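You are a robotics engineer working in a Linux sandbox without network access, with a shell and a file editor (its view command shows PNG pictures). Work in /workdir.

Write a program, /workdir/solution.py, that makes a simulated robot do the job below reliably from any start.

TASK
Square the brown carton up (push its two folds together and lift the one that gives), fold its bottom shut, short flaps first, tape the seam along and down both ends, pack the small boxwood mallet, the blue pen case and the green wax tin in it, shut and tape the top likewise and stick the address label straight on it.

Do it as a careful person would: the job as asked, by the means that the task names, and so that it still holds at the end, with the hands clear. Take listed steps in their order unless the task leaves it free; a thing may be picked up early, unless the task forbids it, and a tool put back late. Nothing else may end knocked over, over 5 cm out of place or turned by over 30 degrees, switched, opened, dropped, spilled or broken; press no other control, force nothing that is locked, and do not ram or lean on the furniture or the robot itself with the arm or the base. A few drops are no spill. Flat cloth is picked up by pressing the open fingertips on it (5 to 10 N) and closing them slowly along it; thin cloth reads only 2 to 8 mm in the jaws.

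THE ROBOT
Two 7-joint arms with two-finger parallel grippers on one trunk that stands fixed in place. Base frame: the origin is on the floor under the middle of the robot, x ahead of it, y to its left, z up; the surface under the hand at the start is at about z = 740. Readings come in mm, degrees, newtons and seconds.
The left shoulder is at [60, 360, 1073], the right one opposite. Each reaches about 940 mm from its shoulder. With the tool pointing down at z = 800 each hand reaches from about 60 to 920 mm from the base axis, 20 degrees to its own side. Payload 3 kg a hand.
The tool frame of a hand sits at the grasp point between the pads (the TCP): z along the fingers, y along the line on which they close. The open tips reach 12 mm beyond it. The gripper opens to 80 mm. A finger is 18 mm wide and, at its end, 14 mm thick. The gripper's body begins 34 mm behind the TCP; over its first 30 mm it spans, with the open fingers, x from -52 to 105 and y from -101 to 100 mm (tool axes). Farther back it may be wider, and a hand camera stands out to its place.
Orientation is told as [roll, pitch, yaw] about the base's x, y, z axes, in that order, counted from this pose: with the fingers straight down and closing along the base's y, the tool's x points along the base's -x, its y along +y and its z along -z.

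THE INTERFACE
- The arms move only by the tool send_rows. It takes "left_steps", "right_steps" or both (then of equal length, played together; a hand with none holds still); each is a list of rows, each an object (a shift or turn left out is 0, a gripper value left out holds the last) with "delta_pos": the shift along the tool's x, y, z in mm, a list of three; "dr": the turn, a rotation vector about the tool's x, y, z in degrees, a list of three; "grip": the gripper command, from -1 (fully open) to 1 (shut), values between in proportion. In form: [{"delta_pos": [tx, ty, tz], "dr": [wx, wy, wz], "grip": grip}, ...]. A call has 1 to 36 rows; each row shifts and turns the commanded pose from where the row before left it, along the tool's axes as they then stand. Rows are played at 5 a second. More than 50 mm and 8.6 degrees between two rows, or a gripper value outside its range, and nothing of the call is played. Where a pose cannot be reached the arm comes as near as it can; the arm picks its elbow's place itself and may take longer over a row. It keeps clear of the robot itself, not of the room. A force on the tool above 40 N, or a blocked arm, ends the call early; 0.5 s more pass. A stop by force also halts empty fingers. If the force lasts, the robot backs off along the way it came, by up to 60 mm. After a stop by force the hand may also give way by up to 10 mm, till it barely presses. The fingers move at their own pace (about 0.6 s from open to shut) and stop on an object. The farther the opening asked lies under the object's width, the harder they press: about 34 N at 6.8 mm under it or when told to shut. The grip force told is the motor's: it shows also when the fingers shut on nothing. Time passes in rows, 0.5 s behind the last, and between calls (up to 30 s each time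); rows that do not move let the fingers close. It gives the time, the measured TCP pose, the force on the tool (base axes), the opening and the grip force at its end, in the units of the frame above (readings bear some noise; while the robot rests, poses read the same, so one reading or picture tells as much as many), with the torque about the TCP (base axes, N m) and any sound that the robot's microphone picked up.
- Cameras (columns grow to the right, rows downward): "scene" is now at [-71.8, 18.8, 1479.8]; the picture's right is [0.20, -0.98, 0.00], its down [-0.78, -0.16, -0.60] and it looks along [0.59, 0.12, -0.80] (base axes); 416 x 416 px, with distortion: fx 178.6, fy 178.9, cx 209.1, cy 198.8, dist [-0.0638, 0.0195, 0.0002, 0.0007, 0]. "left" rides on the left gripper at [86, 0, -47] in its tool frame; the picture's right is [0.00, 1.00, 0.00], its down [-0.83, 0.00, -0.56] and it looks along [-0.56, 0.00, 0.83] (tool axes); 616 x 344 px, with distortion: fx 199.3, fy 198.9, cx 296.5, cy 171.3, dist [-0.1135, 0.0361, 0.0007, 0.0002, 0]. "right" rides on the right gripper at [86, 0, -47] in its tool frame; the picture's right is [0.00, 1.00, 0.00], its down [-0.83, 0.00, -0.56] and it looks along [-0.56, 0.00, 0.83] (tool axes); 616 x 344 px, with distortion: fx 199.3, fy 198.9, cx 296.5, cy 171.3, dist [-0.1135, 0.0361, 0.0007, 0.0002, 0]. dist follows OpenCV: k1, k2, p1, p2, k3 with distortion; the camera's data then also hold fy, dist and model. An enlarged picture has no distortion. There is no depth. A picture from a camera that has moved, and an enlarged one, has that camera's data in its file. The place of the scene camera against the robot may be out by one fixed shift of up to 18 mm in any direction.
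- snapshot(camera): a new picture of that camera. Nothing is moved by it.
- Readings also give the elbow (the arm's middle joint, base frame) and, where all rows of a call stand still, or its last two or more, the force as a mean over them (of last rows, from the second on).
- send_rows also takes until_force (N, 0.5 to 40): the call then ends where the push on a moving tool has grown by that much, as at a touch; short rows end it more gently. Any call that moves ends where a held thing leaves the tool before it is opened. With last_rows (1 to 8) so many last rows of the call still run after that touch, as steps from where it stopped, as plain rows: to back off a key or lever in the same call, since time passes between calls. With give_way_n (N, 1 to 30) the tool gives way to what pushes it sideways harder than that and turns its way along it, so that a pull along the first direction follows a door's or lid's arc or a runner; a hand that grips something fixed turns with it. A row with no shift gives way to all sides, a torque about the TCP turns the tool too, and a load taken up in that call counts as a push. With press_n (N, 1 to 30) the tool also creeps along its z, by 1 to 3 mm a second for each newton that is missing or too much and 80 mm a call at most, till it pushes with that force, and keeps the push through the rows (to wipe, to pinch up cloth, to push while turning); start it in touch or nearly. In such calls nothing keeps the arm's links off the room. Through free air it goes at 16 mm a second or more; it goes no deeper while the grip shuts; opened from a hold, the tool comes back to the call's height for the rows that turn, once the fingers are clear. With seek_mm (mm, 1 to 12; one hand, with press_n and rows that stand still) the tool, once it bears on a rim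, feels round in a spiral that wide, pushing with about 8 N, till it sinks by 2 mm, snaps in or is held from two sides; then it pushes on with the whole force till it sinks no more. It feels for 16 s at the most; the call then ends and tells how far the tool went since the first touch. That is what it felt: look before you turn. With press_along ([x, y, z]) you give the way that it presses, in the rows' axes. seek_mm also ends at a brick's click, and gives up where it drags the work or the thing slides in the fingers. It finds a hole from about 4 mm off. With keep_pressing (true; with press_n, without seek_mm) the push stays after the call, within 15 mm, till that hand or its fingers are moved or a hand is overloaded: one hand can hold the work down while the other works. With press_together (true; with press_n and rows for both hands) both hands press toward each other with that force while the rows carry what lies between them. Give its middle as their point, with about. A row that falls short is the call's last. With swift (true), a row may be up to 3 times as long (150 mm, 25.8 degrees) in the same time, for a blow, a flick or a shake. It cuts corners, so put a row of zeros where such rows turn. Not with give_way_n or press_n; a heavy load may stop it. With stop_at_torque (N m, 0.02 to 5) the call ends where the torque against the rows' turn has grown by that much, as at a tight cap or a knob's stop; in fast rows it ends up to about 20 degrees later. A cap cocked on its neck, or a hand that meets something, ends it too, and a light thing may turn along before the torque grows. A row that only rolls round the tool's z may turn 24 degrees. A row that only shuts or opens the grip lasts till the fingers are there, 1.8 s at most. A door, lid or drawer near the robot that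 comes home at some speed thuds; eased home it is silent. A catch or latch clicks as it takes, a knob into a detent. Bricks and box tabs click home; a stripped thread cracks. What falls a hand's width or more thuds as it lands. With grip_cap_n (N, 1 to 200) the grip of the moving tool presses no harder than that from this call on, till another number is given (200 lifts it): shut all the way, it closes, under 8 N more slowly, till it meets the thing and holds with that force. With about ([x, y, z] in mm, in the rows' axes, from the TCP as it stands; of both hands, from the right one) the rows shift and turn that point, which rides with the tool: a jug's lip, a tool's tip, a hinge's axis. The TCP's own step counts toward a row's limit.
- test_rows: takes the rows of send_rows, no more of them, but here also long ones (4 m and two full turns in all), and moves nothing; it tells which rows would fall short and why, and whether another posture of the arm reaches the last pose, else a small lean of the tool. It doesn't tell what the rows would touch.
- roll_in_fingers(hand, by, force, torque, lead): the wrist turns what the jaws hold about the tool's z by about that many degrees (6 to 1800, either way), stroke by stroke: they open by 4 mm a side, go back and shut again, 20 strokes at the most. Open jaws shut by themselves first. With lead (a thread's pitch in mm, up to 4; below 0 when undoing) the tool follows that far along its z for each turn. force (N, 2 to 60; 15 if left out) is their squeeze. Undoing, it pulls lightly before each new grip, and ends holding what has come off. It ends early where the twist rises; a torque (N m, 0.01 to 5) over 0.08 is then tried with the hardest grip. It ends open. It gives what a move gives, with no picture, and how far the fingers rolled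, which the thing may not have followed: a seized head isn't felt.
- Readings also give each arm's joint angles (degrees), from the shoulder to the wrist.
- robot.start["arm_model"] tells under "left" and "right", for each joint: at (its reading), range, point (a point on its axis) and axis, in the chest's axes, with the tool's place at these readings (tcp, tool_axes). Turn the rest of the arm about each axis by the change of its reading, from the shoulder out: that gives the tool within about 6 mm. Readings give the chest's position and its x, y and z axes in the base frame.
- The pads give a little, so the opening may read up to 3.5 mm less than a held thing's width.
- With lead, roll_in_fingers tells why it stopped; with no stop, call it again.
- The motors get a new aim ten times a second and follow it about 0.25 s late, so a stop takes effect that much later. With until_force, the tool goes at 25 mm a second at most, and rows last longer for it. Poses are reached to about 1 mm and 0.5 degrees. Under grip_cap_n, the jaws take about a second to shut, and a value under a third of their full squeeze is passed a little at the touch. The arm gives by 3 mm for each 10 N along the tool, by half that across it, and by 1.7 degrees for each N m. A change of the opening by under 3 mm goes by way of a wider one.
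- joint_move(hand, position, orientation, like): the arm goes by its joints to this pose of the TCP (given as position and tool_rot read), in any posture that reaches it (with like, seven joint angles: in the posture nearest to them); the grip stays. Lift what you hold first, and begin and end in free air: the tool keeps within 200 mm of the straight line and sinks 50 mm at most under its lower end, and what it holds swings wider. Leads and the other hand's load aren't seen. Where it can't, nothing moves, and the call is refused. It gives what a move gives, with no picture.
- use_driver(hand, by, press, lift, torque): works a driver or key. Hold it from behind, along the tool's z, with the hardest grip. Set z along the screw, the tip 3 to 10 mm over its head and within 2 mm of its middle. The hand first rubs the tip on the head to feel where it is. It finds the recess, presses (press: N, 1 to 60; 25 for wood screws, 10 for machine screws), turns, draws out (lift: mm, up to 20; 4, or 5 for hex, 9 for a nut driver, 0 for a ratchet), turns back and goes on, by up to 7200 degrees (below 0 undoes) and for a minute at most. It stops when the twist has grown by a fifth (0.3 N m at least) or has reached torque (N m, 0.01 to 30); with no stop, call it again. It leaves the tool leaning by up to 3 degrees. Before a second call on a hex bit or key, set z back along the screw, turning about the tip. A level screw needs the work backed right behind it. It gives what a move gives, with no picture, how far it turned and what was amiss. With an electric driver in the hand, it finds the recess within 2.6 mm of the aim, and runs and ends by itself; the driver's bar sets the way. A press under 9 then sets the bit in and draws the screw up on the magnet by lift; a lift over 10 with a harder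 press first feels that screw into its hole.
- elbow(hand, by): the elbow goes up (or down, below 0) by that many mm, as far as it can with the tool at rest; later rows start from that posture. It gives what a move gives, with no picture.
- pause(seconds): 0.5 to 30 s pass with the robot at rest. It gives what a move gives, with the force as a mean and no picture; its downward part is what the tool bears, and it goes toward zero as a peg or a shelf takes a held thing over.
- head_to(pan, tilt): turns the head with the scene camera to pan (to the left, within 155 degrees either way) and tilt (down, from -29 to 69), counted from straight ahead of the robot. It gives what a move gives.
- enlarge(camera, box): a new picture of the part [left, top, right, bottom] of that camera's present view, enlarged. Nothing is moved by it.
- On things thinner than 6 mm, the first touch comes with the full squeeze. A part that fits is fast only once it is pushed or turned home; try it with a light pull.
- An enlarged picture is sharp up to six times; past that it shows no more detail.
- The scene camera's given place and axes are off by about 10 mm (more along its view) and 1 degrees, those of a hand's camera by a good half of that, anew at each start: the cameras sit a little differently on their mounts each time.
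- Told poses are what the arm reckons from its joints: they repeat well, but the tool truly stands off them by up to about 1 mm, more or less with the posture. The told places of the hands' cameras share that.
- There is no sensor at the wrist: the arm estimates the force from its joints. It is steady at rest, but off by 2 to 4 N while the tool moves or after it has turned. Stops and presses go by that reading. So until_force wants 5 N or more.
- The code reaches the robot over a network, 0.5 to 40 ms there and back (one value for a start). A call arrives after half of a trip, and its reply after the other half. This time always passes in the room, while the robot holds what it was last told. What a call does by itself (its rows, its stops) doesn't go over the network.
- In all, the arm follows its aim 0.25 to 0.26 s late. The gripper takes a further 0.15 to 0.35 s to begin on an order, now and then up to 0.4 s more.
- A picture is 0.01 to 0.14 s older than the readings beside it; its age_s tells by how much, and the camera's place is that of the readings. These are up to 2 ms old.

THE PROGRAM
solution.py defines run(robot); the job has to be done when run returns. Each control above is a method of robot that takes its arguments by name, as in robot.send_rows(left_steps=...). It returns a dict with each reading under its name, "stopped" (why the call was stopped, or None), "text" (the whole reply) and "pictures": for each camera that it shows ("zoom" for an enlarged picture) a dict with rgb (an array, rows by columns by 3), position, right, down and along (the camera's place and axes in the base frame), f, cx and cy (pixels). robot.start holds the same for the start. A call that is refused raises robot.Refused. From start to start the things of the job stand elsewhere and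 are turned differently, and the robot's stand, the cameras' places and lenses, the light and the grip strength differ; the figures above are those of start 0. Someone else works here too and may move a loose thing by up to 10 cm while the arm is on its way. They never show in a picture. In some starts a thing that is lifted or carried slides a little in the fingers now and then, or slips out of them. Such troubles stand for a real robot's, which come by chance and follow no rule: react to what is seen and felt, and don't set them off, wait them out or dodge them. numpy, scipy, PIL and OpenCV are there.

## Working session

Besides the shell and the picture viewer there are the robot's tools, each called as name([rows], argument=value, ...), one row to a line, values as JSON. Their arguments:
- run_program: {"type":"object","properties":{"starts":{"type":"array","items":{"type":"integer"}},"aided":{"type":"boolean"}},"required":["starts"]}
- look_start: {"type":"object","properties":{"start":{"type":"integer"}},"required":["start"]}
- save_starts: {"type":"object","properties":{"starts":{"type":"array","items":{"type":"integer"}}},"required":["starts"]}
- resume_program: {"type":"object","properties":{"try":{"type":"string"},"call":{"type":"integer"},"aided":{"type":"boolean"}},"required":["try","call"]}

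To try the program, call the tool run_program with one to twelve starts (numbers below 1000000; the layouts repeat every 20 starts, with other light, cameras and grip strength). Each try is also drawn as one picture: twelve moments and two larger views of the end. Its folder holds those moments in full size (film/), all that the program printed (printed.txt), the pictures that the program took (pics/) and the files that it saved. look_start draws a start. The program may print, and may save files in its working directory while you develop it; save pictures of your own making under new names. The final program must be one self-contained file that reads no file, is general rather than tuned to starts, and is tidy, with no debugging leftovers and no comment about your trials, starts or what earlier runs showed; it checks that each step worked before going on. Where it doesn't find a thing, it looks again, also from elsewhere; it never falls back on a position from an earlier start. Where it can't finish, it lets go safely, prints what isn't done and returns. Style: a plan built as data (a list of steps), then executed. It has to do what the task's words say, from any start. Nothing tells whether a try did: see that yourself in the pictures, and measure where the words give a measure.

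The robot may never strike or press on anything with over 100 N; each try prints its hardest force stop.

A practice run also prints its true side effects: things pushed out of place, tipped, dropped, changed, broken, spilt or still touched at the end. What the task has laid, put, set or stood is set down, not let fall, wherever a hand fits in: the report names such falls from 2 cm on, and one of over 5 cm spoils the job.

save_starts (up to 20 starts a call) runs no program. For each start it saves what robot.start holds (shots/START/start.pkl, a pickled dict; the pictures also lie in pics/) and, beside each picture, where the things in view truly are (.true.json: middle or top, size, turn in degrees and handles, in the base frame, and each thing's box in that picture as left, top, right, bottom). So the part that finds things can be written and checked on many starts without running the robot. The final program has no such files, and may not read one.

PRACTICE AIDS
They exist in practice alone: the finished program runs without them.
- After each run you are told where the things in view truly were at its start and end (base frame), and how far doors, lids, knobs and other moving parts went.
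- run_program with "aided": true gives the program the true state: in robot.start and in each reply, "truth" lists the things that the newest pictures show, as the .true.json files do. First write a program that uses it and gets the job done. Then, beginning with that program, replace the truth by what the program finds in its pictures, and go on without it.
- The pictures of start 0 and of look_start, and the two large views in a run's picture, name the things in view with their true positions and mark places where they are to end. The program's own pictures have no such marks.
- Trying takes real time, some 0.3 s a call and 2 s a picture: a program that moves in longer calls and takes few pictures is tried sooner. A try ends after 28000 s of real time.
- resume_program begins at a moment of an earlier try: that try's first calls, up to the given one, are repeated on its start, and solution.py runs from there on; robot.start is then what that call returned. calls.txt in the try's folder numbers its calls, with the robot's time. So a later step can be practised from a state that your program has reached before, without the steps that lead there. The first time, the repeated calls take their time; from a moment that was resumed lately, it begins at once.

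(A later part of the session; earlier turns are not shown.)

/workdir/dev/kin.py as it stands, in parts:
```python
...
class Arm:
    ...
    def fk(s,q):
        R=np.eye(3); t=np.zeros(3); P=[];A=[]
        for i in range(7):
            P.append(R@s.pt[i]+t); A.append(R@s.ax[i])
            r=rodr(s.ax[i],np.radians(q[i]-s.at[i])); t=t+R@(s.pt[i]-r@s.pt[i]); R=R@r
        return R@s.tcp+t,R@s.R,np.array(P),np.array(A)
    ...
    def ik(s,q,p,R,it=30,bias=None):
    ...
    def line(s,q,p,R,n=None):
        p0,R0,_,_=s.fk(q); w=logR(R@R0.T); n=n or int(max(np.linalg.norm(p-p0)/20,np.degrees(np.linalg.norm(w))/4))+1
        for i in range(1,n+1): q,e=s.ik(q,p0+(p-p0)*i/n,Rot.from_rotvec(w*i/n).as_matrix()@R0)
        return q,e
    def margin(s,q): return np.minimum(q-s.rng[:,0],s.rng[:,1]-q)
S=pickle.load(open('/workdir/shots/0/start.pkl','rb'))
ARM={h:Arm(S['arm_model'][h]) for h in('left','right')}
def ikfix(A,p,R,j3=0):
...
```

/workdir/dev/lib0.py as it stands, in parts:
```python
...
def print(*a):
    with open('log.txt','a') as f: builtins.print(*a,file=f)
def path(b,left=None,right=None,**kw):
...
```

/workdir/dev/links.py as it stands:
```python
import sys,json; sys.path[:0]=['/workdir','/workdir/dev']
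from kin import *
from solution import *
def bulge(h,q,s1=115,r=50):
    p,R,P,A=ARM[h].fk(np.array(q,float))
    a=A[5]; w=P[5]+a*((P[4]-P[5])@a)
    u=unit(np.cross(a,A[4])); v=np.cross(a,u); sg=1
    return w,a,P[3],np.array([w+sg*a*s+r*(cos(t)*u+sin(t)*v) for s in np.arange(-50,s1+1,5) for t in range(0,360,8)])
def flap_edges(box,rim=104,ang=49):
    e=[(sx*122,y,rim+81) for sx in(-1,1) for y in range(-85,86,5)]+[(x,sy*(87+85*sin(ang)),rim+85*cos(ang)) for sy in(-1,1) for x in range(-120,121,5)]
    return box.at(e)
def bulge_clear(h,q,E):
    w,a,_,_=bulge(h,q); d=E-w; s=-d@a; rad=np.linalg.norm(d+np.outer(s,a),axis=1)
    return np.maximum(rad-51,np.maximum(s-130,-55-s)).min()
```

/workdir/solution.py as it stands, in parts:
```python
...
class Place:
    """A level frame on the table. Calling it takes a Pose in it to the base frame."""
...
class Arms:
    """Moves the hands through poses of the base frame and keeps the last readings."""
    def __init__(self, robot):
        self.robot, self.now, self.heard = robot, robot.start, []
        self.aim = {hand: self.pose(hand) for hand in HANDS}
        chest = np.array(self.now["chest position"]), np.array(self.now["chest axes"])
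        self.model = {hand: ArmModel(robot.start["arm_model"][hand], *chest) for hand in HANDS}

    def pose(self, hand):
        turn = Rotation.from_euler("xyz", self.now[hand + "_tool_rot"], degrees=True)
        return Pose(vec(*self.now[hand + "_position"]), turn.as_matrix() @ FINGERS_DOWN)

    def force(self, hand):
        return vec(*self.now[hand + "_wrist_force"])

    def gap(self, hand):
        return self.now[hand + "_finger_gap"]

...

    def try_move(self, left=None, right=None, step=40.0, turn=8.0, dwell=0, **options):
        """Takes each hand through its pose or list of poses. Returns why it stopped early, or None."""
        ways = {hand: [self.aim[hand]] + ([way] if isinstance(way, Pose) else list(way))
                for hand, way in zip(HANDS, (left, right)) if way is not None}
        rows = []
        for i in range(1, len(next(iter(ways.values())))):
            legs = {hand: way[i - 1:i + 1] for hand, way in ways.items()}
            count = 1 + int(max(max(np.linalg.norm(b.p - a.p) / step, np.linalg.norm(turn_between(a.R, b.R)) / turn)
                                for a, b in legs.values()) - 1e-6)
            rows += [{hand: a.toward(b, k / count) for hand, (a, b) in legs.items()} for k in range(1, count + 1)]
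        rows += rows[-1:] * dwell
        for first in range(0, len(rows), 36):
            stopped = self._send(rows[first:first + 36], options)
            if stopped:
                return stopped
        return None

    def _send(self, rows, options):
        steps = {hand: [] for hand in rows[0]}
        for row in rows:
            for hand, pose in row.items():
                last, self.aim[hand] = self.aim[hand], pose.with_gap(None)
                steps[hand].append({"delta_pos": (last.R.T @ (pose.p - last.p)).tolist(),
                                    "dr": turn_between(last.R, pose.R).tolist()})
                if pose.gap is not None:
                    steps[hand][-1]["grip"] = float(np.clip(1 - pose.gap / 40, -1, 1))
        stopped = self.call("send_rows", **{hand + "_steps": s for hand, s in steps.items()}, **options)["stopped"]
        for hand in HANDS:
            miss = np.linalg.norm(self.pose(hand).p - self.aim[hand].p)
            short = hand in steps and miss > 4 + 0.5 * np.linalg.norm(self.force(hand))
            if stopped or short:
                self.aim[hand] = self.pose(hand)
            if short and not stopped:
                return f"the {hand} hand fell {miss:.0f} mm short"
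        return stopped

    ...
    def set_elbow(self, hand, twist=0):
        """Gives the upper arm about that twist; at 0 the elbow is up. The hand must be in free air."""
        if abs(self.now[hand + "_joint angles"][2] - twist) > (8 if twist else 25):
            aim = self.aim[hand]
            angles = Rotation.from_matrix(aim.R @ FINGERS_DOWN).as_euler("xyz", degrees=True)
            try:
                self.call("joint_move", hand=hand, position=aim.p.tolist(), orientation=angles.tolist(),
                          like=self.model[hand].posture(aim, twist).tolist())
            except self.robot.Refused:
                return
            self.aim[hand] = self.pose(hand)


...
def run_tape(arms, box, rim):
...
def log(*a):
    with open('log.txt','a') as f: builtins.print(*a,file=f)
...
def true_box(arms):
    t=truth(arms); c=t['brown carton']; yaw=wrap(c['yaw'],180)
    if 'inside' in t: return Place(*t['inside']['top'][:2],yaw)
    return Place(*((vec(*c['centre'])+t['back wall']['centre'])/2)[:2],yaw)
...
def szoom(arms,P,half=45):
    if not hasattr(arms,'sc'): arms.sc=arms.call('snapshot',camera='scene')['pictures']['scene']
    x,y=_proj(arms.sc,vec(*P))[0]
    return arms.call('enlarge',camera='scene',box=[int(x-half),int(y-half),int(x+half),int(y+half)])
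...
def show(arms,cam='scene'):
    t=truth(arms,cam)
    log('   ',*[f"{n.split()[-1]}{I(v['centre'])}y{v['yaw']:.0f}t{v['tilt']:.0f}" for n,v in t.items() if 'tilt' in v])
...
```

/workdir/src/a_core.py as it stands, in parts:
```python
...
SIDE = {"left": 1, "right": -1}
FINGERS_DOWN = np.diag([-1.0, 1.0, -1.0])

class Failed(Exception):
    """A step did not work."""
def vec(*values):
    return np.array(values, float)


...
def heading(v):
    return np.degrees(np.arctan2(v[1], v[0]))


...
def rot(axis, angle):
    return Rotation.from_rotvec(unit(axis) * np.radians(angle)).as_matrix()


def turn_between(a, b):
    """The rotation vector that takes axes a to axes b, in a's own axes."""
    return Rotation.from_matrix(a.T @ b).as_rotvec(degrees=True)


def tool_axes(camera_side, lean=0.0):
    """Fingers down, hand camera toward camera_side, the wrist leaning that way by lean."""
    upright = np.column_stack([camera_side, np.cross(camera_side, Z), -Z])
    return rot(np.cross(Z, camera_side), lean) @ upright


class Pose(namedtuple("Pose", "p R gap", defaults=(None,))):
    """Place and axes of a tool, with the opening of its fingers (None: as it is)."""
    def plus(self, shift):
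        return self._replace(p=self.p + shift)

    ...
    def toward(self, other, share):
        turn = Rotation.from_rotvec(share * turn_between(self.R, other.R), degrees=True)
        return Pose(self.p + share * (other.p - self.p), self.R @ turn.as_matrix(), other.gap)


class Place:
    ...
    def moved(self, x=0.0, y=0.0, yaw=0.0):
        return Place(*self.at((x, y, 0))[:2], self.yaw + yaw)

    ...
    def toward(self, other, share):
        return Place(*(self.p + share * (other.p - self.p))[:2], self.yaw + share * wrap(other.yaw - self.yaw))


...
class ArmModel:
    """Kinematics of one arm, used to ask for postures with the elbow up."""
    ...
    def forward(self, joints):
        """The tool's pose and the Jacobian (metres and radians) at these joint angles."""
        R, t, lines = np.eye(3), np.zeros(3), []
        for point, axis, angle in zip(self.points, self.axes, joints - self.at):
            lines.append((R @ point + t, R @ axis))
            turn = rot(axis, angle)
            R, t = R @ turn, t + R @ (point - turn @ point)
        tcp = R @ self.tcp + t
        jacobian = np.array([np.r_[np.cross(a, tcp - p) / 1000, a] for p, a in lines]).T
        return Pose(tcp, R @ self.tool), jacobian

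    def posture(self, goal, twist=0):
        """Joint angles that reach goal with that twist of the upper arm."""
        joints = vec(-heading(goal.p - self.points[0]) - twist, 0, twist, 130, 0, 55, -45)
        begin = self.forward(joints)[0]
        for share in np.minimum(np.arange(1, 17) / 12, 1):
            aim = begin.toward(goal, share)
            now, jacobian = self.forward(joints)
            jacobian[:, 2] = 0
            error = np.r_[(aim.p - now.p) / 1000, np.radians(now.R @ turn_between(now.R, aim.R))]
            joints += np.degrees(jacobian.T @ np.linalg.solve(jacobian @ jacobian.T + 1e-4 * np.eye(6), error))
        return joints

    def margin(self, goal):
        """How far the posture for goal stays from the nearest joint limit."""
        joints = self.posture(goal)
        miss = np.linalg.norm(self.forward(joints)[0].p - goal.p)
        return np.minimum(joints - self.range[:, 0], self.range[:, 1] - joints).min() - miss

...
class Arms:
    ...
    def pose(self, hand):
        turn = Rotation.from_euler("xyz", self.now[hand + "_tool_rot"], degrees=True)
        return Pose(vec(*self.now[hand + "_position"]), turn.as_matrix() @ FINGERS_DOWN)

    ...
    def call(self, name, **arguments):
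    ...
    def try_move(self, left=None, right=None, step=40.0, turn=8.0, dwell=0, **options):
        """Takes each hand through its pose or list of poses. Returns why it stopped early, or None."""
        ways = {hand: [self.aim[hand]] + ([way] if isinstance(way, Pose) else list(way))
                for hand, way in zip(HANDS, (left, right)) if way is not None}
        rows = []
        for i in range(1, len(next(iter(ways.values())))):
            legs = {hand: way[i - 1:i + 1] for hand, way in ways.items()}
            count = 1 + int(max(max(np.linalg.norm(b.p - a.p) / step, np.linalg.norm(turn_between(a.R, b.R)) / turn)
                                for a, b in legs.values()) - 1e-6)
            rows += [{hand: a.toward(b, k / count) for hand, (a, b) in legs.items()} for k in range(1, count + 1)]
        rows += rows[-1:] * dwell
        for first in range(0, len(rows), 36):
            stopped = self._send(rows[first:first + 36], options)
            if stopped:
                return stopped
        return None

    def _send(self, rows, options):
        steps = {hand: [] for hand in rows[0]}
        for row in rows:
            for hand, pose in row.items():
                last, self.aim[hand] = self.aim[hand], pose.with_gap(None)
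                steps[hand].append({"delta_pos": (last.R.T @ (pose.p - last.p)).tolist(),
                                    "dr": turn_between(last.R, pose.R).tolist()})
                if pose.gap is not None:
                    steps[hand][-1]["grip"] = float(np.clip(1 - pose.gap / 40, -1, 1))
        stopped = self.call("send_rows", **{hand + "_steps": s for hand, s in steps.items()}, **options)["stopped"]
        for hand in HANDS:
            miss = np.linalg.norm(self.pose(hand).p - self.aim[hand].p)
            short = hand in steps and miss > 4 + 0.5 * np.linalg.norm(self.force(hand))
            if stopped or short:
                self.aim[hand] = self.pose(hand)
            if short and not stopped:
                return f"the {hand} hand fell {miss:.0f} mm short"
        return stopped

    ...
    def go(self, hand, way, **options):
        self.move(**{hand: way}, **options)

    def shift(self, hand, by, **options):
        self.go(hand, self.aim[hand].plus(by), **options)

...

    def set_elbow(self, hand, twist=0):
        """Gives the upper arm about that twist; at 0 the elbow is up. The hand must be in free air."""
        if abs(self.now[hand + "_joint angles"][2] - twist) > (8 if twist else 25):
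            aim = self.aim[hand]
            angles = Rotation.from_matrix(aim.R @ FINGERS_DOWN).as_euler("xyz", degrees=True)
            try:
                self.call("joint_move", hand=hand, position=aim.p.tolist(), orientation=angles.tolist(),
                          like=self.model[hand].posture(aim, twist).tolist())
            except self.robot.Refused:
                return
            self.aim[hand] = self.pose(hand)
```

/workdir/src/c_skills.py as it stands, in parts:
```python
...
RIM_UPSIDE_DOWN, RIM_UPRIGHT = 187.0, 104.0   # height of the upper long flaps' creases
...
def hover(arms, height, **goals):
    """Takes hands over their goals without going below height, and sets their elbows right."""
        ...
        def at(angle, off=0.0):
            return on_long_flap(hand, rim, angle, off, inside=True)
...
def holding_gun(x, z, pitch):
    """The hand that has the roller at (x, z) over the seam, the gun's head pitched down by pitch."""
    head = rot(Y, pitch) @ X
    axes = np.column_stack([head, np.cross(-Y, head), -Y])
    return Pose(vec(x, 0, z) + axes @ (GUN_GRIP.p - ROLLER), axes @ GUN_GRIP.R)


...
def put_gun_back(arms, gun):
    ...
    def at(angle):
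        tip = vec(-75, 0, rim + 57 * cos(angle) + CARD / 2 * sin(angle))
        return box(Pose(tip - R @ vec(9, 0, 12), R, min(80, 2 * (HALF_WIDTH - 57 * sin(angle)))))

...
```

resume_program(try="044_start0", call=266, aided=true)

```text
start 0: the program crashed; ended at 568 s after 18 calls; force stops 0; side effects: order gun is still touched; picture: runs/045_start0/film.png
truly, at the start (base frame, mm): brown carton middle [410.0, -5.0, 742.0], turned -90.0 degrees; small boxwood mallet middle [299.0, 252.0, 765.0], turned 0.0 degrees; brown carton inside top [365.0, -5.0, 828.0], turned -90.0 degrees; blue pen case middle [463.0, 255.0, 752.0], turned -88.0 degrees; green wax tin middle [385.0, 210.0, 752.0], turned -90.0 degrees; address label middle [570.0, 235.0, 815.0], turned -90.0 degrees; brown carton left wall middle [410.0, 30.0, 749.0], turned to 2.0 degrees (shut 90.0, open 0.0); brown carton left bottom flap middle [320.0, 30.0, 749.0], turned to 0.0 degrees (shut 90.0, open 0.0); brown carton left top flap middle [500.0, 30.0, 749.0], turned to 0.0 degrees (shut 90.0, open 0.0); brown carton front bottom flap middle [316.0, -5.0, 742.0], turned to 0.0 degrees (shut 90.0, open 0.0); brown carton front top flap middle [504.0, -5.0, 742.0], turned to 0.0 degrees (shut 90.0, open 0.0); brown carton back wall middle [410.0, -175.0, 752.0], turned to 178.0 degrees (shut 90.0, open 0.0); label feeder middle [596.0, 235.0, 777.0], turned -90.0 degrees; brown carton back bottom flap middle [316.0, -175.0, 752.0], turned to 0.0 degrees (shut 90.0, open 0.0); brown carton back top flap middle [504.0, -175.0, 752.0], turned to 0.0 degrees (shut 90.0, open 0.0)
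truly, at the end (base frame, mm): brown carton middle [548.0, 76.0, 792.0], turned 0.0 degrees; small boxwood mallet middle [541.0, 35.0, 797.0], turned -92.0 degrees; brown carton inside top [548.0, -10.0, 748.0], turned 0.0 degrees; blue pen case middle [548.0, -5.0, 755.0], turned 89.0 degrees; green wax tin middle [548.0, -26.0, 779.0], turned -171.0 degrees; address label middle [571.0, 263.0, 815.0], turned -101.0 degrees; blue tape gun middle [614.0, -9.0, 1007.0], turned 1.0 degrees; brown carton front top flap middle [548.0, 33.0, 843.0], turned to 90.2 degrees (shut 90.0, open 0.0); brown carton left top flap middle [470.0, -10.0, 839.0], turned to 90.0 degrees (shut 90.0, open 0.0); brown carton back top flap middle [548.0, -54.0, 843.0], turned to 90.3 degrees (shut 90.0, open 0.0); brown carton left wall middle [426.0, -11.0, 792.0], turned to 89.8 degrees (shut 90.0, open 0.0); brown carton right top flap middle [627.0, -10.0, 839.0], turned to 90.0 degrees (shut 90.0, open 0.0); brown carton left bottom flap middle [470.0, -10.0, 745.0], turned to 89.7 degrees (shut 90.0, open 0.0); brown carton front bottom flap middle [548.0, 33.0, 742.0], turned to 90.0 degrees (shut 90.0, open 0.0); brown carton back wall middle [548.0, -97.0, 792.0], turned to 90.2 degrees (shut 90.0, open 0.0); brown carton back bottom flap middle [548.0, -54.0, 742.0], turned to 90.0 degrees (shut 90.0, open 0.0)
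truly, parts that move: brown carton left wall turns from 90 (shut) to 0 (open) degrees: 2 at the start, 2 to 89.9 on the way, 89.8 at the end; brown carton left bottom flap turns from 90 (shut) to 0 (open) degrees: 0 at the start, 0 to 89.9 on the way, 89.7 at the end; brown carton left top flap turns from 90 (shut) to 0 (open) degrees: 0 at the start, 0 to 104.6 on the way, 90 at the end; brown carton front bottom flap turns from 90 (shut) to 0 (open) degrees: 0 at the start, 0 to 90.1 on the way, 90 at the end; brown carton front top flap turns from 90 (shut) to 0 (open) degrees: 0 at the start, -49.3 to 90.3 on the way, 90.2 at the end; brown carton back wall turns from 90 (shut) to 0 (open) degrees: 178 at the start, 90.1 to 178 on the way, 90.2 at the end; brown carton back bottom flap turns from 90 (shut) to 0 (open) degrees: 0 at the start, 0 to 90 on the way, 90 at the end; brown carton back top flap turns from 90 (shut) to 0 (open) degrees: 0 at the start, -49.8 to 90.3 on the way, 90.3 at the end
Traceback (most recent call last):
  File "solution.py", line 673, in run
    run_tape(arms,box,RIM_UPRIGHT)
    ~~~~~~~~^^^^^^^^^^^^^^^^^^^^^^
  File "solution.py", line 469, in run_tape
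    arms.go("left", [arms.aim["left"].plus(vec(-20, 0, 40)), hold.plus(vec(-70, 60, 60)), hold.plus(vec(0, 15, 15))])
    ~~~~~~~^^^^^^^^^^^^^^^^^^^^^^^^^^^^^^^^^^^^^^^^^^^^^^^^^^^^^^^^^^^^^^^^^^^^^^^^^^^^^^^^^^^^^^^^^^^^^^^^^^^^^^^^^^
  File "solution.py", line 222, in go
    self.move(**{hand: way}, **options)
    ~~~~~~~~~^^^^^^^^^^^^^^^^^^^^^^^^^^
  File "solution.py", line 219, in move
    raise Failed(stopped)
<run_path>.Failed: stopped in row 13 (left hand): the arm was blocked (forearm on something outside); the commanded pose is now the measured one
```

```bash
cd /workdir && dev/out 3
```

```text
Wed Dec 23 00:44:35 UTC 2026
548 -10 0
2 hover t532 l[476,-9,954] F[-2,4,5] g80 C[548,76,792]y0t90 bb:90 bt:47 fb:90 ft:46 lb:90 lt:87 lw:90 rt:87 
3 set_elbow t536 l[476,-9,954] F[-4,3,4] g80 q[42,6,1,135,-41,26,77] 
4 press_flaps t540 l[476,-12,859] F[-3,2,17] g61 bt:90 ft:90 lt:90 rt:90 
5 run_tape t545 lF[-3,3,18] r[699,-12,986] F[2,1,1] g22 
6 run_tape t547 lF[-3,2,18] r[680,-12,986] F[8,1,2] g22 heard: rip
7 run_tape t549 lF[-3,2,18] r[680,-13,1026] F[6,1,-1] g22 heard: rip
8 run_tape t552 lF[-3,1,18] r[637,-12,1046] F[2,1,1] g22 
9 feel_for_top t554 lF[-2,1,17] r[636,-12,1048] F[3,1,0] g22 
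10 feel_for_top t555 lF[-3,2,17] r[636,-12,1047] F[3,0,0] g22 
11 feel_for_top t556 lF[-2,2,17] r[636,-12,1045] F[4,2,0] g22 
12 feel_for_top t557 lF[-2,2,17] r[637,-11,1044] F[2,2,1] g22 
13 feel_for_top t558 lF[-2,1,17] r[636,-11,1042] F[3,1,0] g22 
14 feel_for_top t559 lF[-2,1,17] r[636,-11,1041] F[2,1,1] g22 
15 feel_for_top t560 lF[-2,2,16] r[636,-11,1040] F[3,1,5] g22 
16 run_tape t563 lF[-2,2,16] r[584,-11,1040] F[4,1,7] g22 heard: rip, rip
17 run_tape t564 l[466,-11,884] F[-2,3,5] g60 rF[4,1,8] 
18 run_tape t568 l[480,60,923] F[1,1,3] g80 hardest press of base, trunk or arm so far: 50 N / stopped in row 13 (left hand): the arm was blocked (forearm on something outside); the commanded pose is now the measured one
284 568.1 s send_rows
```

View /workdir/view/m.png

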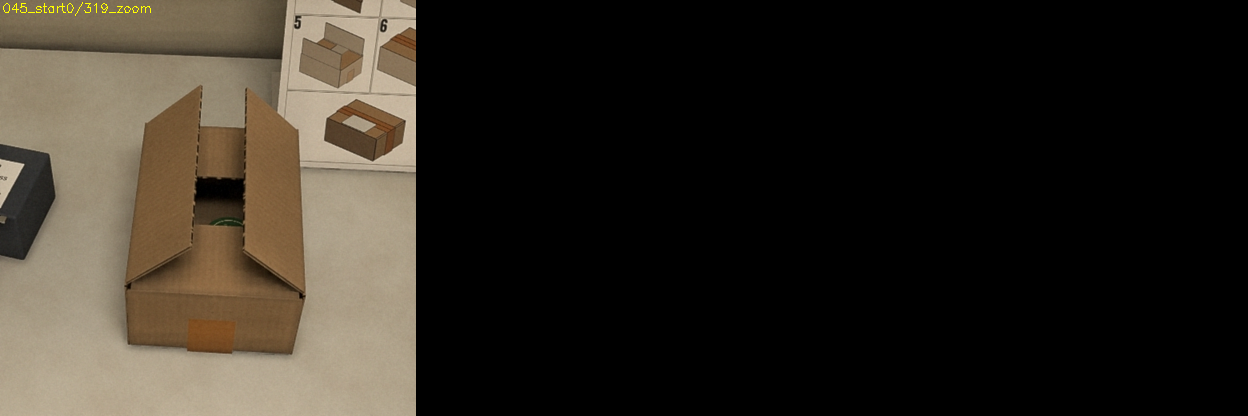

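```bash
cd /workdir && python3 - <<'E'
import sys,glob; sys.path.insert(0,'dev')
from links import *
np.set_printoptions(suppress=True,precision=2)
for f in sorted(glob.glob('runs/*/replies.jsonl')):
    for l in open(f):
        r=json.loads(l)
        if 'blocked' in (r.get('stopped') or ''):
            q=r['left_joint angles']; p,R,P,A=ARM['left'].fk(np.array(q)); w,a,e,_=bulge('left',q)
            print(f[5:8],r['stopped'][:90],'\n  q',q,'\n  elbow',e.round(),'J4ax',A[3],'wrist',w.round(),'J6ax',a,'J5ax',A[4],'tcp',p.round())
            print('  R',r['right_joint angles'],r['right_position'])
E
```

```text
032 stopped in row 6 (left hand): the arm was blocked (forearm on something outside); the comm 
  q [-102.2, 26.6, 146.2, 148.9, -41.7, 46.3, 72.2] 
  elbow [  88.  448. 1386.] J4ax [ 0.71  0.66 -0.25] wrist [ 303.  159. 1230.] J6ax [0.89 0.3  0.33] J5ax [-0.44  0.69  0.57] tcp [ 400.   75. 1045.]
  R [-12.4, 3.6, 25.2, 120.2, 95.8, 78.7, 55.8] [588.5, -54.4, 1191.4]
038 stopped in row 6 (left hand): the arm was blocked (forearm on something outside); the comm 
  q [7.1, -58.5, -3.2, 173.7, -17.6, 64.3, -15.4] 
  elbow [-164.  393. 1308.] J4ax [ 0.09  0.99 -0.05] wrist [ 216.  352. 1219.] J6ax [0.22 0.95 0.23] J5ax [-0.9   0.11  0.43] tcp [ 312.  379. 1017.]
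  R [4.6, -36.5, -10.9, 155.9, -7.6, 60.3, -90.6] [400.7, -403.0, 1048.4]
045 stopped in row 13 (left hand): the arm was blocked (forearm on something outside); the com 
  q [-47.9, 27.3, 70.9, 147.2, -40.6, 2.1, -9.1] 
  elbow [ 231.  433. 1341.] J4ax [ 0.32  0.84 -0.43] wrist [ 394.  223. 1053.] J6ax [ 0.84  0.53 -0.1 ] J5ax [-0.23  0.51  0.83] tcp [481.  61. 923.]
  R [-4.0, 25.0, 21.0, 118.6, 99.7, 83.8, 14.9] [583.1, -10.5, 1040.5]
```

View /workdir/runs/045_start0/film.png

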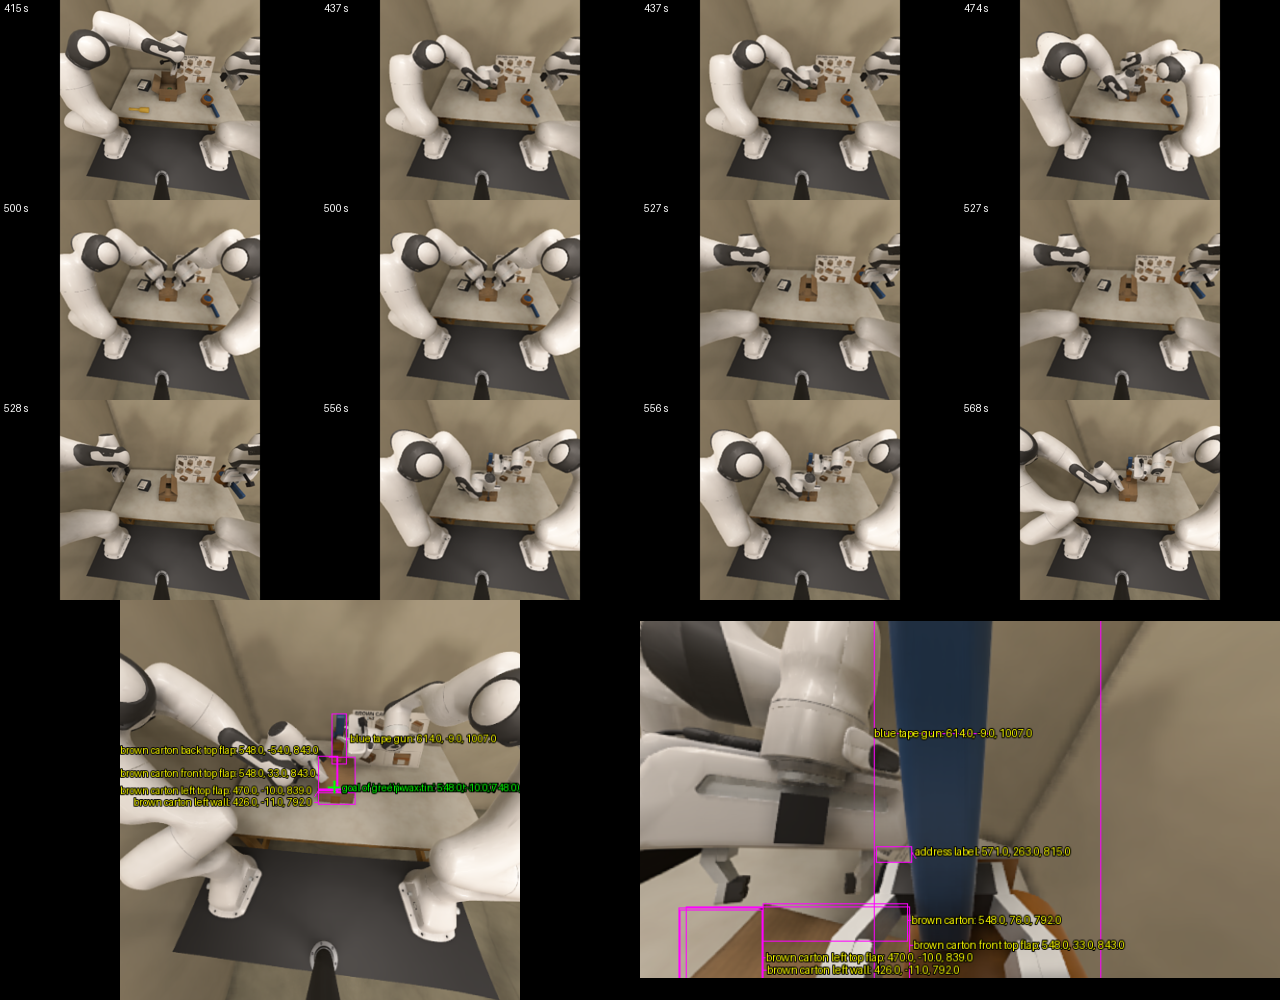

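```bash
cd /workdir && cat > dev/fake.py <<'E'
"""Kinematic stand-in for the robot: plain pseudo-inverse IK, no contacts."""
import sys; sys.path[:0]=['/workdir','/workdir/dev']
from kin import *
import solution as so, inspect
class Fake:
    class Refused(Exception): pass
    def __init__(s,ql=None,qr=None,verbose=True):
        s.q={'left':np.array(ql or S['left_joint angles'],float),'right':np.array(qr or S['right_joint angles'],float)}
        s.cmd={h:ARM[h].fk(s.q[h])[:2] for h in s.q}; s.t=0; s.g={'left':80,'right':80}; s.verbose=verbose; s.rec=[]
        s.start={**s.reply(),'arm_model':S['arm_model']}
    def reply(s):
        r={'stopped':None,'text':'','clock':s.t,'chest position':[0,0,1073],'chest axes':np.eye(3).tolist()}
        for h,q in s.q.items():
            p,R,P,A=ARM[h].fk(q)
            r.update({h+'_position':p,h+'_tool_rot':Rot.from_matrix(R@so.FINGERS_DOWN).as_euler('xyz',degrees=True),h+'_wrist_force':[0,0,3*s.t],h+'_finger_gap':s.g[h],h+'_joint angles':q,h+'_elbow':P[3]})
        return r
    def send_rows(s,**k):
        fn=[f for f in inspect.stack(0)[1:] if f.function not in('_send','try_move','move','go','shift','grip','both','wait','call')]
        fn=f'{fn[1].function}:{fn[1].lineno}h' if fn[0].function=='hover' else f'{fn[0].function}:{fn[0].lineno}'
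        for h in s.q:
            ey=-1e9; m=np.full(7,999.); err=0
            for row in k.get(h+'_steps',[]):
                p,R=s.cmd[h]; p=p+R@row['delta_pos']; R=R@Rot.from_rotvec(row['dr'],degrees=True).as_matrix(); s.cmd[h]=p,R
                s.q[h],e=ARM[h].line(s.q[h],p,R); err=max(err,e)
                ey=max(ey,ARM[h].fk(s.q[h])[2][3][1]); m=np.minimum(m,ARM[h].margin(s.q[h]))
            if h+'_steps' in k:
                n=len(k[h+'_steps']); s.rec.append((fn,h,ey,m.min(),m.argmin()+1,err,s.q[h].round().astype(int).tolist()))
                if s.verbose: print('%s %s ey%.0f m%.0f@%d e%.0f %s'%s.rec[-1])
        s.t+=n/5+.5; return s.reply()
    def pause(s,seconds): s.t+=seconds; return s.reply()
    def joint_move(s,hand,position,orientation,like):
        R=Rot.from_euler('xyz',orientation,degrees=True).as_matrix()@so.FINGERS_DOWN; s.cmd[hand]=np.array(position),R
        s.q[hand],e=ARM[hand].ik(like,*s.cmd[hand])
        if s.verbose: print('   joint_move',hand,s.q[hand].round())
        return s.reply()
E
dev/mk; python3 - <<'E'
import sys; sys.path.insert(0,'dev')
from fake import *
from solution import *
import json
r=json.loads(open('runs/045_start0/replies.jsonl').readline())
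arms=Arms(Fake(r['left_joint angles'],r['right_joint angles']))
run_tape(arms,Place(548,-10),104)
E
python3 -c "
import json
for l in list(open('/workdir/runs/045_start0/replies.jsonl'))[-3:]: print(json.loads(l)['left_joint angles'])"
```

```text
[44.6, 19.0, -4.5, 132.0, -57.9, 17.4, 94.9]
[44.0, 14.3, -2.6, 134.7, -54.0, 19.4, 91.4]
[-47.9, 27.3, 70.9, 147.2, -40.6, 2.1, -9.1]Traceback (most recent call last):
  File "<stdin>", line 6, in <module>
KeyError: 'left_joint angles'
```

```bash
cd /workdir && python3 - <<'E'
import sys; sys.path.insert(0,'dev')
from fake import *
from solution import *
import json
r=[json.loads(l) for l in open('runs/044_start0/replies.jsonl') if 'left_joint' in l][-1]
arms=Arms(Fake(r['left_joint angles'],r['right_joint angles']))
run_tape(arms,Place(548,-10),104)
E
```

```text
press_flaps:433h left ey351 m19@4 e0 [-67, -16, 111, 137, -10, 20, 56]
   joint_move left [ 42.   6.   0. 135. -41.  26.  77.]
press_flaps:434 left ey267 m24@7 e0 [45, 20, -6, 132, -58, 17, 95]
run_tape:459 right ey-337 m30@4 e0 [0, 46, 16, 92, 96, 82, 31]
run_tape:460 right ey-337 m54@2 e0 [0, 43, 17, 98, 97, 83, 28]
run_tape:461 right ey-339 m57@2 e0 [-1, 38, 17, 99, 97, 82, 31]
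run_tape:462 right ey-340 m61@2 e0 [-2, 31, 18, 108, 98, 83, 20]
feel_for_top:440 right ey-342 m66@4 e0 [-2, 31, 18, 108, 98, 83, 20]
feel_for_top:444 right ey-342 m66@4 e0 [-2, 31, 18, 108, 98, 83, 20]
run_tape:464 right ey-342 m55@4 e0 [-3, 24, 19, 119, 100, 84, 16]
run_tape:468 left ey253 m25@7 e0 [45, 14, -3, 135, -53, 19, 91]
run_tape:469 left ey569 m24@4 e0 [-47, 60, 68, 126, -47, 26, -43]
run_tape:470 left ey516 m38@2 e0 [-42, 61, 65, 124, -49, 24, -42]
run_tape:472 right ey-322 m12@4 e0 [2, -3, 26, 162, 112, 90, -29]
run_tape:474 right ey-320 m9@4 e0 [3, -2, 27, 165, 113, 91, -33]
run_tape:475 right ey-320 m10@4 e0 [2, 0, 27, 163, 112, 90, -33]
run_tape:476 right ey-321 m11@4 e0 [2, 10, 25, 160, 109, 89, -41]
run_tape:480 right ey-321 m14@4 e0 [1, 9, 25, 159, 109, 89, -34]
run_tape:480 right ey-323 m15@4 e0 [0, 9, 25, 158, 109, 90, -27]
run_tape:480 right ey-324 m16@4 e0 [0, 8, 25, 157, 110, 90, -21]
run_tape:480 right ey-326 m17@4 e0 [-1, 8, 25, 156, 110, 90, -15]
run_tape:480 right ey-327 m19@4 e0 [-1, 9, 24, 154, 110, 90, -9]
run_tape:480 right ey-328 m20@4 e0 [-1, 10, 24, 153, 110, 89, -3]
run_tape:480 right ey-330 m22@4 e0 [-2, 11, 24, 151, 110, 89, 3]
run_tape:483 right ey-327 m19@4 e0 [-1, 7, 25, 155, 112, 90, 1]
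```

```bash
cd /workdir
python3 - <<'E'
s=open('/workdir/src/a_core.py').read()
a=s.index('    def posture('); b=s.index('    def margin(')
s=s[:a]+'''    def nearer(self, joints, goal, keep_twist=False):
        """One step of the joints toward goal, the least that will do, as the arm takes it."""
        now, jacobian, _ = self.forward(joints)
        if keep_twist:
            jacobian[:, 2] = 0
        error = np.r_[(goal.p - now.p) / 1000, np.radians(now.R @ turn_between(now.R, goal.R))]
        return joints + np.degrees(jacobian.T @ np.linalg.solve(jacobian @ jacobian.T + 1e-4 * np.eye(6), error))

    def posture(self, goal, twist=0):
        """Joint angles that reach goal with that twist of the upper arm; at 0 the elbow is up."""
        side = np.sign(self.points[0][1])
        joints = vec(-heading(goal.p - self.points[0]) - twist, 0, twist, 130, 0, 55, -45)
        begin = self.forward(joints)[0]
        for share in np.minimum(np.arange(1, 17) / 12, 1):
            joints = self.nearer(joints, begin.toward(goal, share), keep_twist=True)
        return joints

'''.replace("        side = np.sign(self.points[0][1])\n","")+s[b:]
s=s.replace('''"""The tool's pose and the Jacobian (metres and radians) at these joint angles."""''','''"""The tool's pose, the Jacobian (metres and radians) and the elbow at these joint angles."""''').replace('return Pose(tcp, R @ self.tool), jacobian','return Pose(tcp, R @ self.tool), jacobian, lines[3][0]')
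a=s.index('        for first in range(0, len(rows), 36)'); b=s.index('    def _send(')
s=s[:a]+'''        while rows:
            count = self._rows_with_elbow_in(rows[:36])
            if count == 0:
                self.swing("left", self.aim["left"])
                count = self._rows_with_elbow_in(rows[:36])
            stopped = self._send(rows[:count], options) if count else "the left elbow has no room"
            if stopped:
                return stopped
            rows = rows[count:]
        return None

    def _rows_with_elbow_in(self, rows):
        """How many rows can be played before the left elbow swings out toward the wall."""
        model, joints = self.model["left"], vec(*self.now["left_joint angles"])
        limit = max(ELBOW_ROOM, model.forward(joints)[2][1] + 3)
        for count, row in enumerate(rows if "left" in rows[0] else ()):
            joints = model.nearer(model.nearer(joints, row["left"]), row["left"])
            if model.forward(joints)[2][1] > limit:
                return count
        return len(rows)

'''+s[b:]
a=s.index('    def set_elbow(')
s=s[:a]+'''    def swing(self, hand, goal, twist=0):
        """Goes to goal by the joints, through free air. Returns whether the arm could."""
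        angles = Rotation.from_matrix(goal.R @ FINGERS_DOWN).as_euler("xyz", degrees=True)
        try:
            stopped = self.call("joint_move", hand=hand, position=goal.p.tolist(), orientation=angles.tolist(),
                                like=self.model[hand].posture(goal, twist).tolist())["stopped"]
        except self.robot.Refused:
            return False
        self.aim[hand] = self.pose(hand)
        if stopped:
            raise Failed(stopped)
        return True

    def set_elbow(self, hand, twist=0):
        if abs(self.now[hand + "_joint angles"][2] - twist) > (8 if twist else 25):
            self.swing(hand, self.aim[hand], twist)
'''
s=s.replace('''FINGERS_DOWN = np''','''ELBOW_ROOM = 385.0   # a wall runs along the robot's left side
FINGERS_DOWN = np''',1)
open('/workdir/src/a_core.py','w').write(s)
s=open('/workdir/src/c_skills.py').read()
s=s.replace('''    arms.go("left", [arms.aim["left"].plus(vec(-20, 0, 40)), hold.plus(vec(-70, 60, 60)), hold.plus(vec(0, 15, 15))])
''','''    arms.shift("left", vec(-20, 20, 50))
    arms.swing("left", hold.plus(vec(-70, 60, 70)))
    arms.go("left", [hold.plus(vec(-70, 60, 60)), hold.plus(vec(0, 15, 15))])
''')
open('/workdir/src/c_skills.py','w').write(s)
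E
dev/mk - <<'E'
def run(robot):
    arms=Arms(robot); box=true_box(arms); log(box.x,box.y,box.yaw); rim=RIM_UPRIGHT
    run_tape(arms,box,RIM_UPRIGHT)
    arms.shift('right',120*Z); arms.shift('left',60*Z)
    arms.go('right',box(holding_gun(-40,rim+80,80)).plus(-150*Y))
    put_gun_back(arms,Place(423,-416,10))
    hover(arms,300,left=Pose(vec(420,330,1050),tool_axes(Y)))
    show(arms); szoom(arms,box.at((0,0,100)))
E
python3 - <<'E'
import sys; sys.path.insert(0,'dev')
from fake import *
from solution import *
import json, solution
Arms.call=solution._call
r=[json.loads(l) for l in open('runs/044_start0/replies.jsonl') if 'left_joint' in l][-1]
arms=Arms(Fake(r['left_joint angles'],r['right_joint angles'],False)); box=Place(548,-10); rim=104
run_tape(arms,box,104); arms.robot.verbose=True
print([r for r in arms.robot.rec if r[1]=='left'])
arms.shift('right',120*Z); arms.shift('left',60*Z)
arms.go('right',box(holding_gun(-40,rim+80,80)).plus(-150*Y))
put_gun_back(arms,Place(423,-416,10))
E
```

```text
[('press_flaps:458h', 'left', np.float64(350.6025061845041), np.float64(18.558541458255007), np.int64(4), np.float64(0.027623072828063415), [-67, -16, 111, 137, -10, 20, 56]), ('press_flaps:459', 'left', np.float64(266.99033926596354), np.float64(24.035185233274703), np.int64(7), np.float64(0.027490818011751208), [45, 20, -6, 132, -58, 17, 95]), ('run_tape:493', 'left', np.float64(252.61165227108683), np.float64(25.077275988342052), np.int64(7), np.float64(2.9380949815462345e-05), [45, 14, -3, 135, -53, 19, 91]), ('run_tape:494', 'left', np.float64(291.440180700216), np.float64(31.700379648230893), np.int64(7), np.float64(0.00032477425227408417), [44, 3, -1, 141, -46, 23, 83]), ('run_tape:496', 'left', np.float64(315.46677106284875), np.float64(33.60322959846951), np.int64(4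), np.float64(0.00032775747456050556), [25, 21, 1, 124, 63, 35, -118]), ('run_tape:497', 'left', np.float64(276.16813840953415), np.float64(50.23906345954738), np.int64(4), np.float64(0.028765403313312083), [25, 25, 2, 122, 65, 33, -119])]
<module>:10 right ey-324 m15@4 e0 [1, -18, 25, 159, 118, 90, 23]
<module>:10 left ey282 m50@4 e0 [27, 17, 0, 124, 59, 37, -111]
<module>:11 right ey-328 m17@4 e0 [-15, 2, 12, 139, 93, 100, 30]
put_gun_back:443 right ey-315 m24@4 e0 [-20, -32, 8, 150, 0, 71, -24]
put_gun_back:444 right ey-320 m12@4 e0 [-24, 10, 8, 160, -17, 20, -9]
put_gun_back:445 right ey-406 m14@4 e0 [-22, 14, 6, 159, -20, 17, -7]
put_gun_back:446 right ey-411 m15@4 e0 [-22, 14, 6, 159, -20, 17, -7]
put_gun_back:447 right ey-324 m12@4 e0 [-23, -25, 11, 158, 1, 55, -24]
```

resume_program(try="044_start0", call=266, aided=true)

```text
start 0: the program crashed; ended at 528 s after 1 calls; force stops 0; side effects: order gun is still touched; picture: runs/046_start0/film.png
truly, at the start (base frame, mm): brown carton middle [410.0, -5.0, 742.0], turned -90.0 degrees; small boxwood mallet middle [299.0, 252.0, 765.0], turned 0.0 degrees; brown carton inside top [365.0, -5.0, 828.0], turned -90.0 degrees; blue pen case middle [463.0, 255.0, 752.0], turned -88.0 degrees; green wax tin middle [385.0, 210.0, 752.0], turned -90.0 degrees; address label middle [570.0, 235.0, 815.0], turned -90.0 degrees; brown carton left wall middle [410.0, 30.0, 749.0], turned to 2.0 degrees (shut 90.0, open 0.0); brown carton left bottom flap middle [320.0, 30.0, 749.0], turned to 0.0 degrees (shut 90.0, open 0.0); brown carton left top flap middle [500.0, 30.0, 749.0], turned to 0.0 degrees (shut 90.0, open 0.0); brown carton front bottom flap middle [316.0, -5.0, 742.0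], turned to 0.0 degrees (shut 90.0, open 0.0); brown carton front top flap middle [504.0, -5.0, 742.0], turned to 0.0 degrees (shut 90.0, open 0.0); brown carton back wall middle [410.0, -175.0, 752.0], turned to 178.0 degrees (shut 90.0, open 0.0); label feeder middle [596.0, 235.0, 777.0], turned -90.0 degrees; brown carton back bottom flap middle [316.0, -175.0, 752.0], turned to 0.0 degrees (shut 90.0, open 0.0); brown carton back top flap middle [504.0, -175.0, 752.0], turned to 0.0 degrees (shut 90.0, open 0.0)
truly, at the end (base frame, mm): brown carton middle [548.0, 76.0, 792.0], turned 0.0 degrees; green wax tin middle [549.0, -26.0, 779.0], turned -171.0 degrees; address label middle [571.0, 263.0, 815.0], turned -101.0 degrees; blue tape gun middle [423.0, -417.0, 1059.0], turned 10.0 degrees; label feeder middle [596.0, 258.0, 777.0], turned -101.0 degrees; brown carton front top flap middle [548.0, 45.0, 873.0], turned to 46.1 degrees (shut 90.0, open 0.0); brown carton left top flap middle [470.0, -11.0, 841.0], turned to 87.1 degrees (shut 90.0, open 0.0); brown carton left wall middle [427.0, -11.0, 792.0], turned to 89.8 degrees (shut 90.0, open 0.0); brown carton right top flap middle [627.0, -10.0, 841.0], turned to 87.1 degrees (shut 90.0, open 0.0)
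truly, parts that move: brown carton left wall turns from 90 (shut) to 0 (open) degrees: 2 at the start, 2 to 89.8 on the way, 89.8 at the end; brown carton left bottom flap turns from 90 (shut) to 0 (open) degrees: 0 at the start, 0 to 0 on the way, 0 at the end; brown carton left top flap turns from 90 (shut) to 0 (open) degrees: 0 at the start, 0 to 87.1 on the way, 87.1 at the end; brown carton front bottom flap turns from 90 (shut) to 0 (open) degrees: 0 at the start, 0 to 0 on the way, 0 at the end; brown carton front top flap turns from 90 (shut) to 0 (open) degrees: 0 at the start, 0 to 46.1 on the way, 46.1 at the end; brown carton back wall turns from 90 (shut) to 0 (open) degrees: 178 at the start, 178 to 178 on the way, 178 at the end; brown carton back bottom flap turns from 90 (shut) to 0 (open) degrees: 0 at the start, 0 to 0 on the way, 0 at the end; brown carton back top flap turns from 90 (shut) to 0 (open) degrees: 0 at the start, 0 to 0 on the way, 0 at the end
Traceback (most recent call last):
  File "solution.py", line 699, in run
    arms=Arms(robot); box=true_box(arms); log(box.x,box.y,box.yaw); rim=RIM_UPRIGHT
                          ~~~~~~~~^^^^^^
  File "solution.py", line 672, in true_box
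    return Place(*((vec(*c['centre'])+t['back wall']['centre'])/2)[:2],yaw)
                                      ~^^^^^^^^^^^^^
KeyError: 'back wall'
```

```bash
cd /workdir && dev/out 3 | tail -24
```

```text
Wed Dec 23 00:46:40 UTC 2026
267 527.5 s snapshotsed: can't read /workdir/runs/046_start0/log.txt: No such file or directory
```

View /workdir/view/m.png

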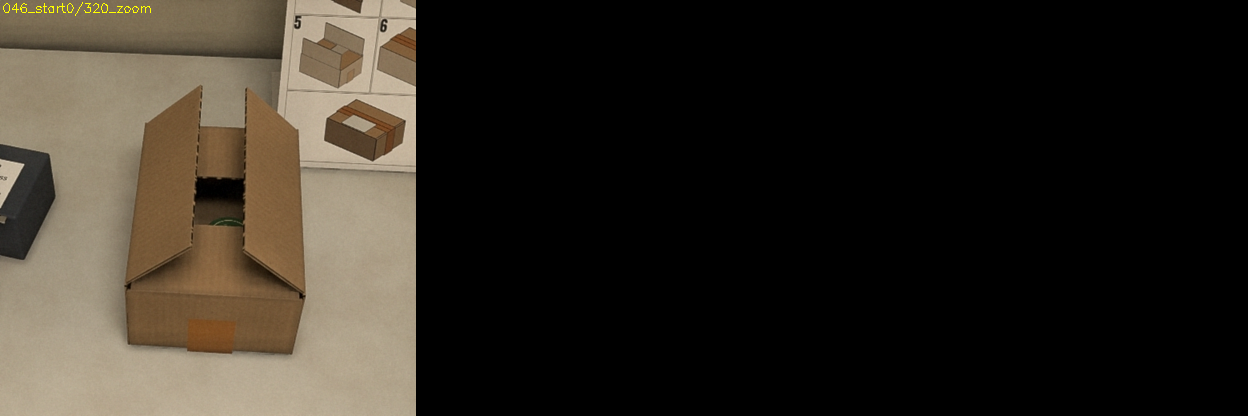

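```bash
cd /workdir && python3 - <<'E'
s=open('/workdir/dev/dbg.py').read()
s=s.replace("""    return Place(*((vec(*c['centre'])+t['back wall']['centre'])/2)[:2],yaw)""","""    p=Place(*c['centre'][:2],c['yaw']).moved(y=-86.6 if c['centre'][2]<830 else 86.6); return Place(p.x,p.y,yaw)""")
open('/workdir/dev/dbg.py','w').write(s)
E
dev/mk; python3 - <<'E'
import sys; sys.path.insert(0,'dev')
from links import *
M=ArmModel(S['arm_model']['left'],vec(0,0,1073),np.eye(3))
for f in((596,235,-90),(574,280,-105),(635,304,-120),(587,287,-108),(616,334,-86),(722,108,-89),(767,204,-77),(860,200,-115)):
    F=Place(f[0],f[1],f[2]+90).moved(-26)
    print(f,[M.posture(F(Pose(vec(x,0,z),rot(Y,a-90)@tool_axes(Y)))).round().astype(int).tolist() for x,z,a in((-47,82,35),(-70,82,35),(-70,82,50),(-47,180,60))])
for b in((548,-10),(500,58),(520,-50)):
    print(b,[M.posture(Place(*b)(Pose(vec(x,45,z),rot(Y,a-90)@tool_axes(Y)))).round().astype(int).tolist() for x,z,a in((-90,125,15),(-80,128,35),(-50,130,55),(-50,220,70))])
E
```

```text
(596, 235, -90) [[18, 16, 0, 146, -156, 39, 81], [19, 14, 0, 150, -155, 40, 82], [15, 15, 0, 143, -150, 19, 72], [6, 2, 0, 148, -81, 3, -3]]
(574, 280, -105) [[6, 13, 0, 152, -191, 40, 93], [5, 11, 0, 156, -192, 42, 93], [8, 12, 0, 148, -194, 19, 98], [20, -1, 0, 151, 95, -3, -180]]
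(635, 304, -120) [[-16, 41, 0, 143, -44, -58, -93], [606, -108, 0, 235, 356, -159, -1024], [1, 18, 0, 139, 124, 22, -239], [7, 5, 0, 143, 70, 12, -181]]
(587, 287, -108) [[-3, 39, 0, 156, -739, -69, 624], [172, -70, 0, 256, 512, -49, -446], [-3, 27, 0, 161, -18, -48, -94], [17, 0, 0, 150, 88, 0, -178]]
(616, 334, -86) [[5, 16, 0, 146, -168, 37, 85], [6, 14, 0, 150, -167, 39, 86], [3, 16, 0, 141, -164, 17, 80], [-7, 3, 0, 147, -82, -2, -11]]
(722, 108, -89) [[25, 33, 0, 116, -133, 29, 63], [26, 31, 0, 120, -134, 31, 65], [22, 32, 0, 116, -111, 15, 40], [21, 21, 0, 122, -50, 14, -22]]
(767, 204, -77) [[17, 35, 0, 112, -125, 30, 58], [19, 33, 0, 116, -126, 32, 60], [14, 34, 0, 114, -102, 18, 35], [14, 23, 0, 118, -49, 17, -19]]
(860, 200, -115) [[1, 56, 0, 98, -38, -33, -71], [1, 53, 0, 104, -36, -35, -74], [15, 45, 0, 96, 94, 7, -192], [11, 35, 0, 102, 26, 16, -128]]
(548, -10) [[54, 19, 0, 144, -121, 66, 75], [45, 14, 0, 140, -115, 40, 61], [35, 16, 0, 134, -89, 19, 29], [37, 4, 0, 137, -28, 26, -29]]
(500, 58) [[55, 12, 0, 157, -123, 69, 81], [43, 5, 0, 154, -122, 41, 68], [31, 7, 0, 146, -103, 18, 39], [33, -8, 0, 152, -29, 22, -31]]
(520, -50) [[61, 21, 0, 141, -114, 67, 73], [52, 15, 0, 138, -107, 42, 59], [41, 16, 0, 133, -83, 22, 29], [43, 4, 0, 135, -29, 29, -23]]
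```

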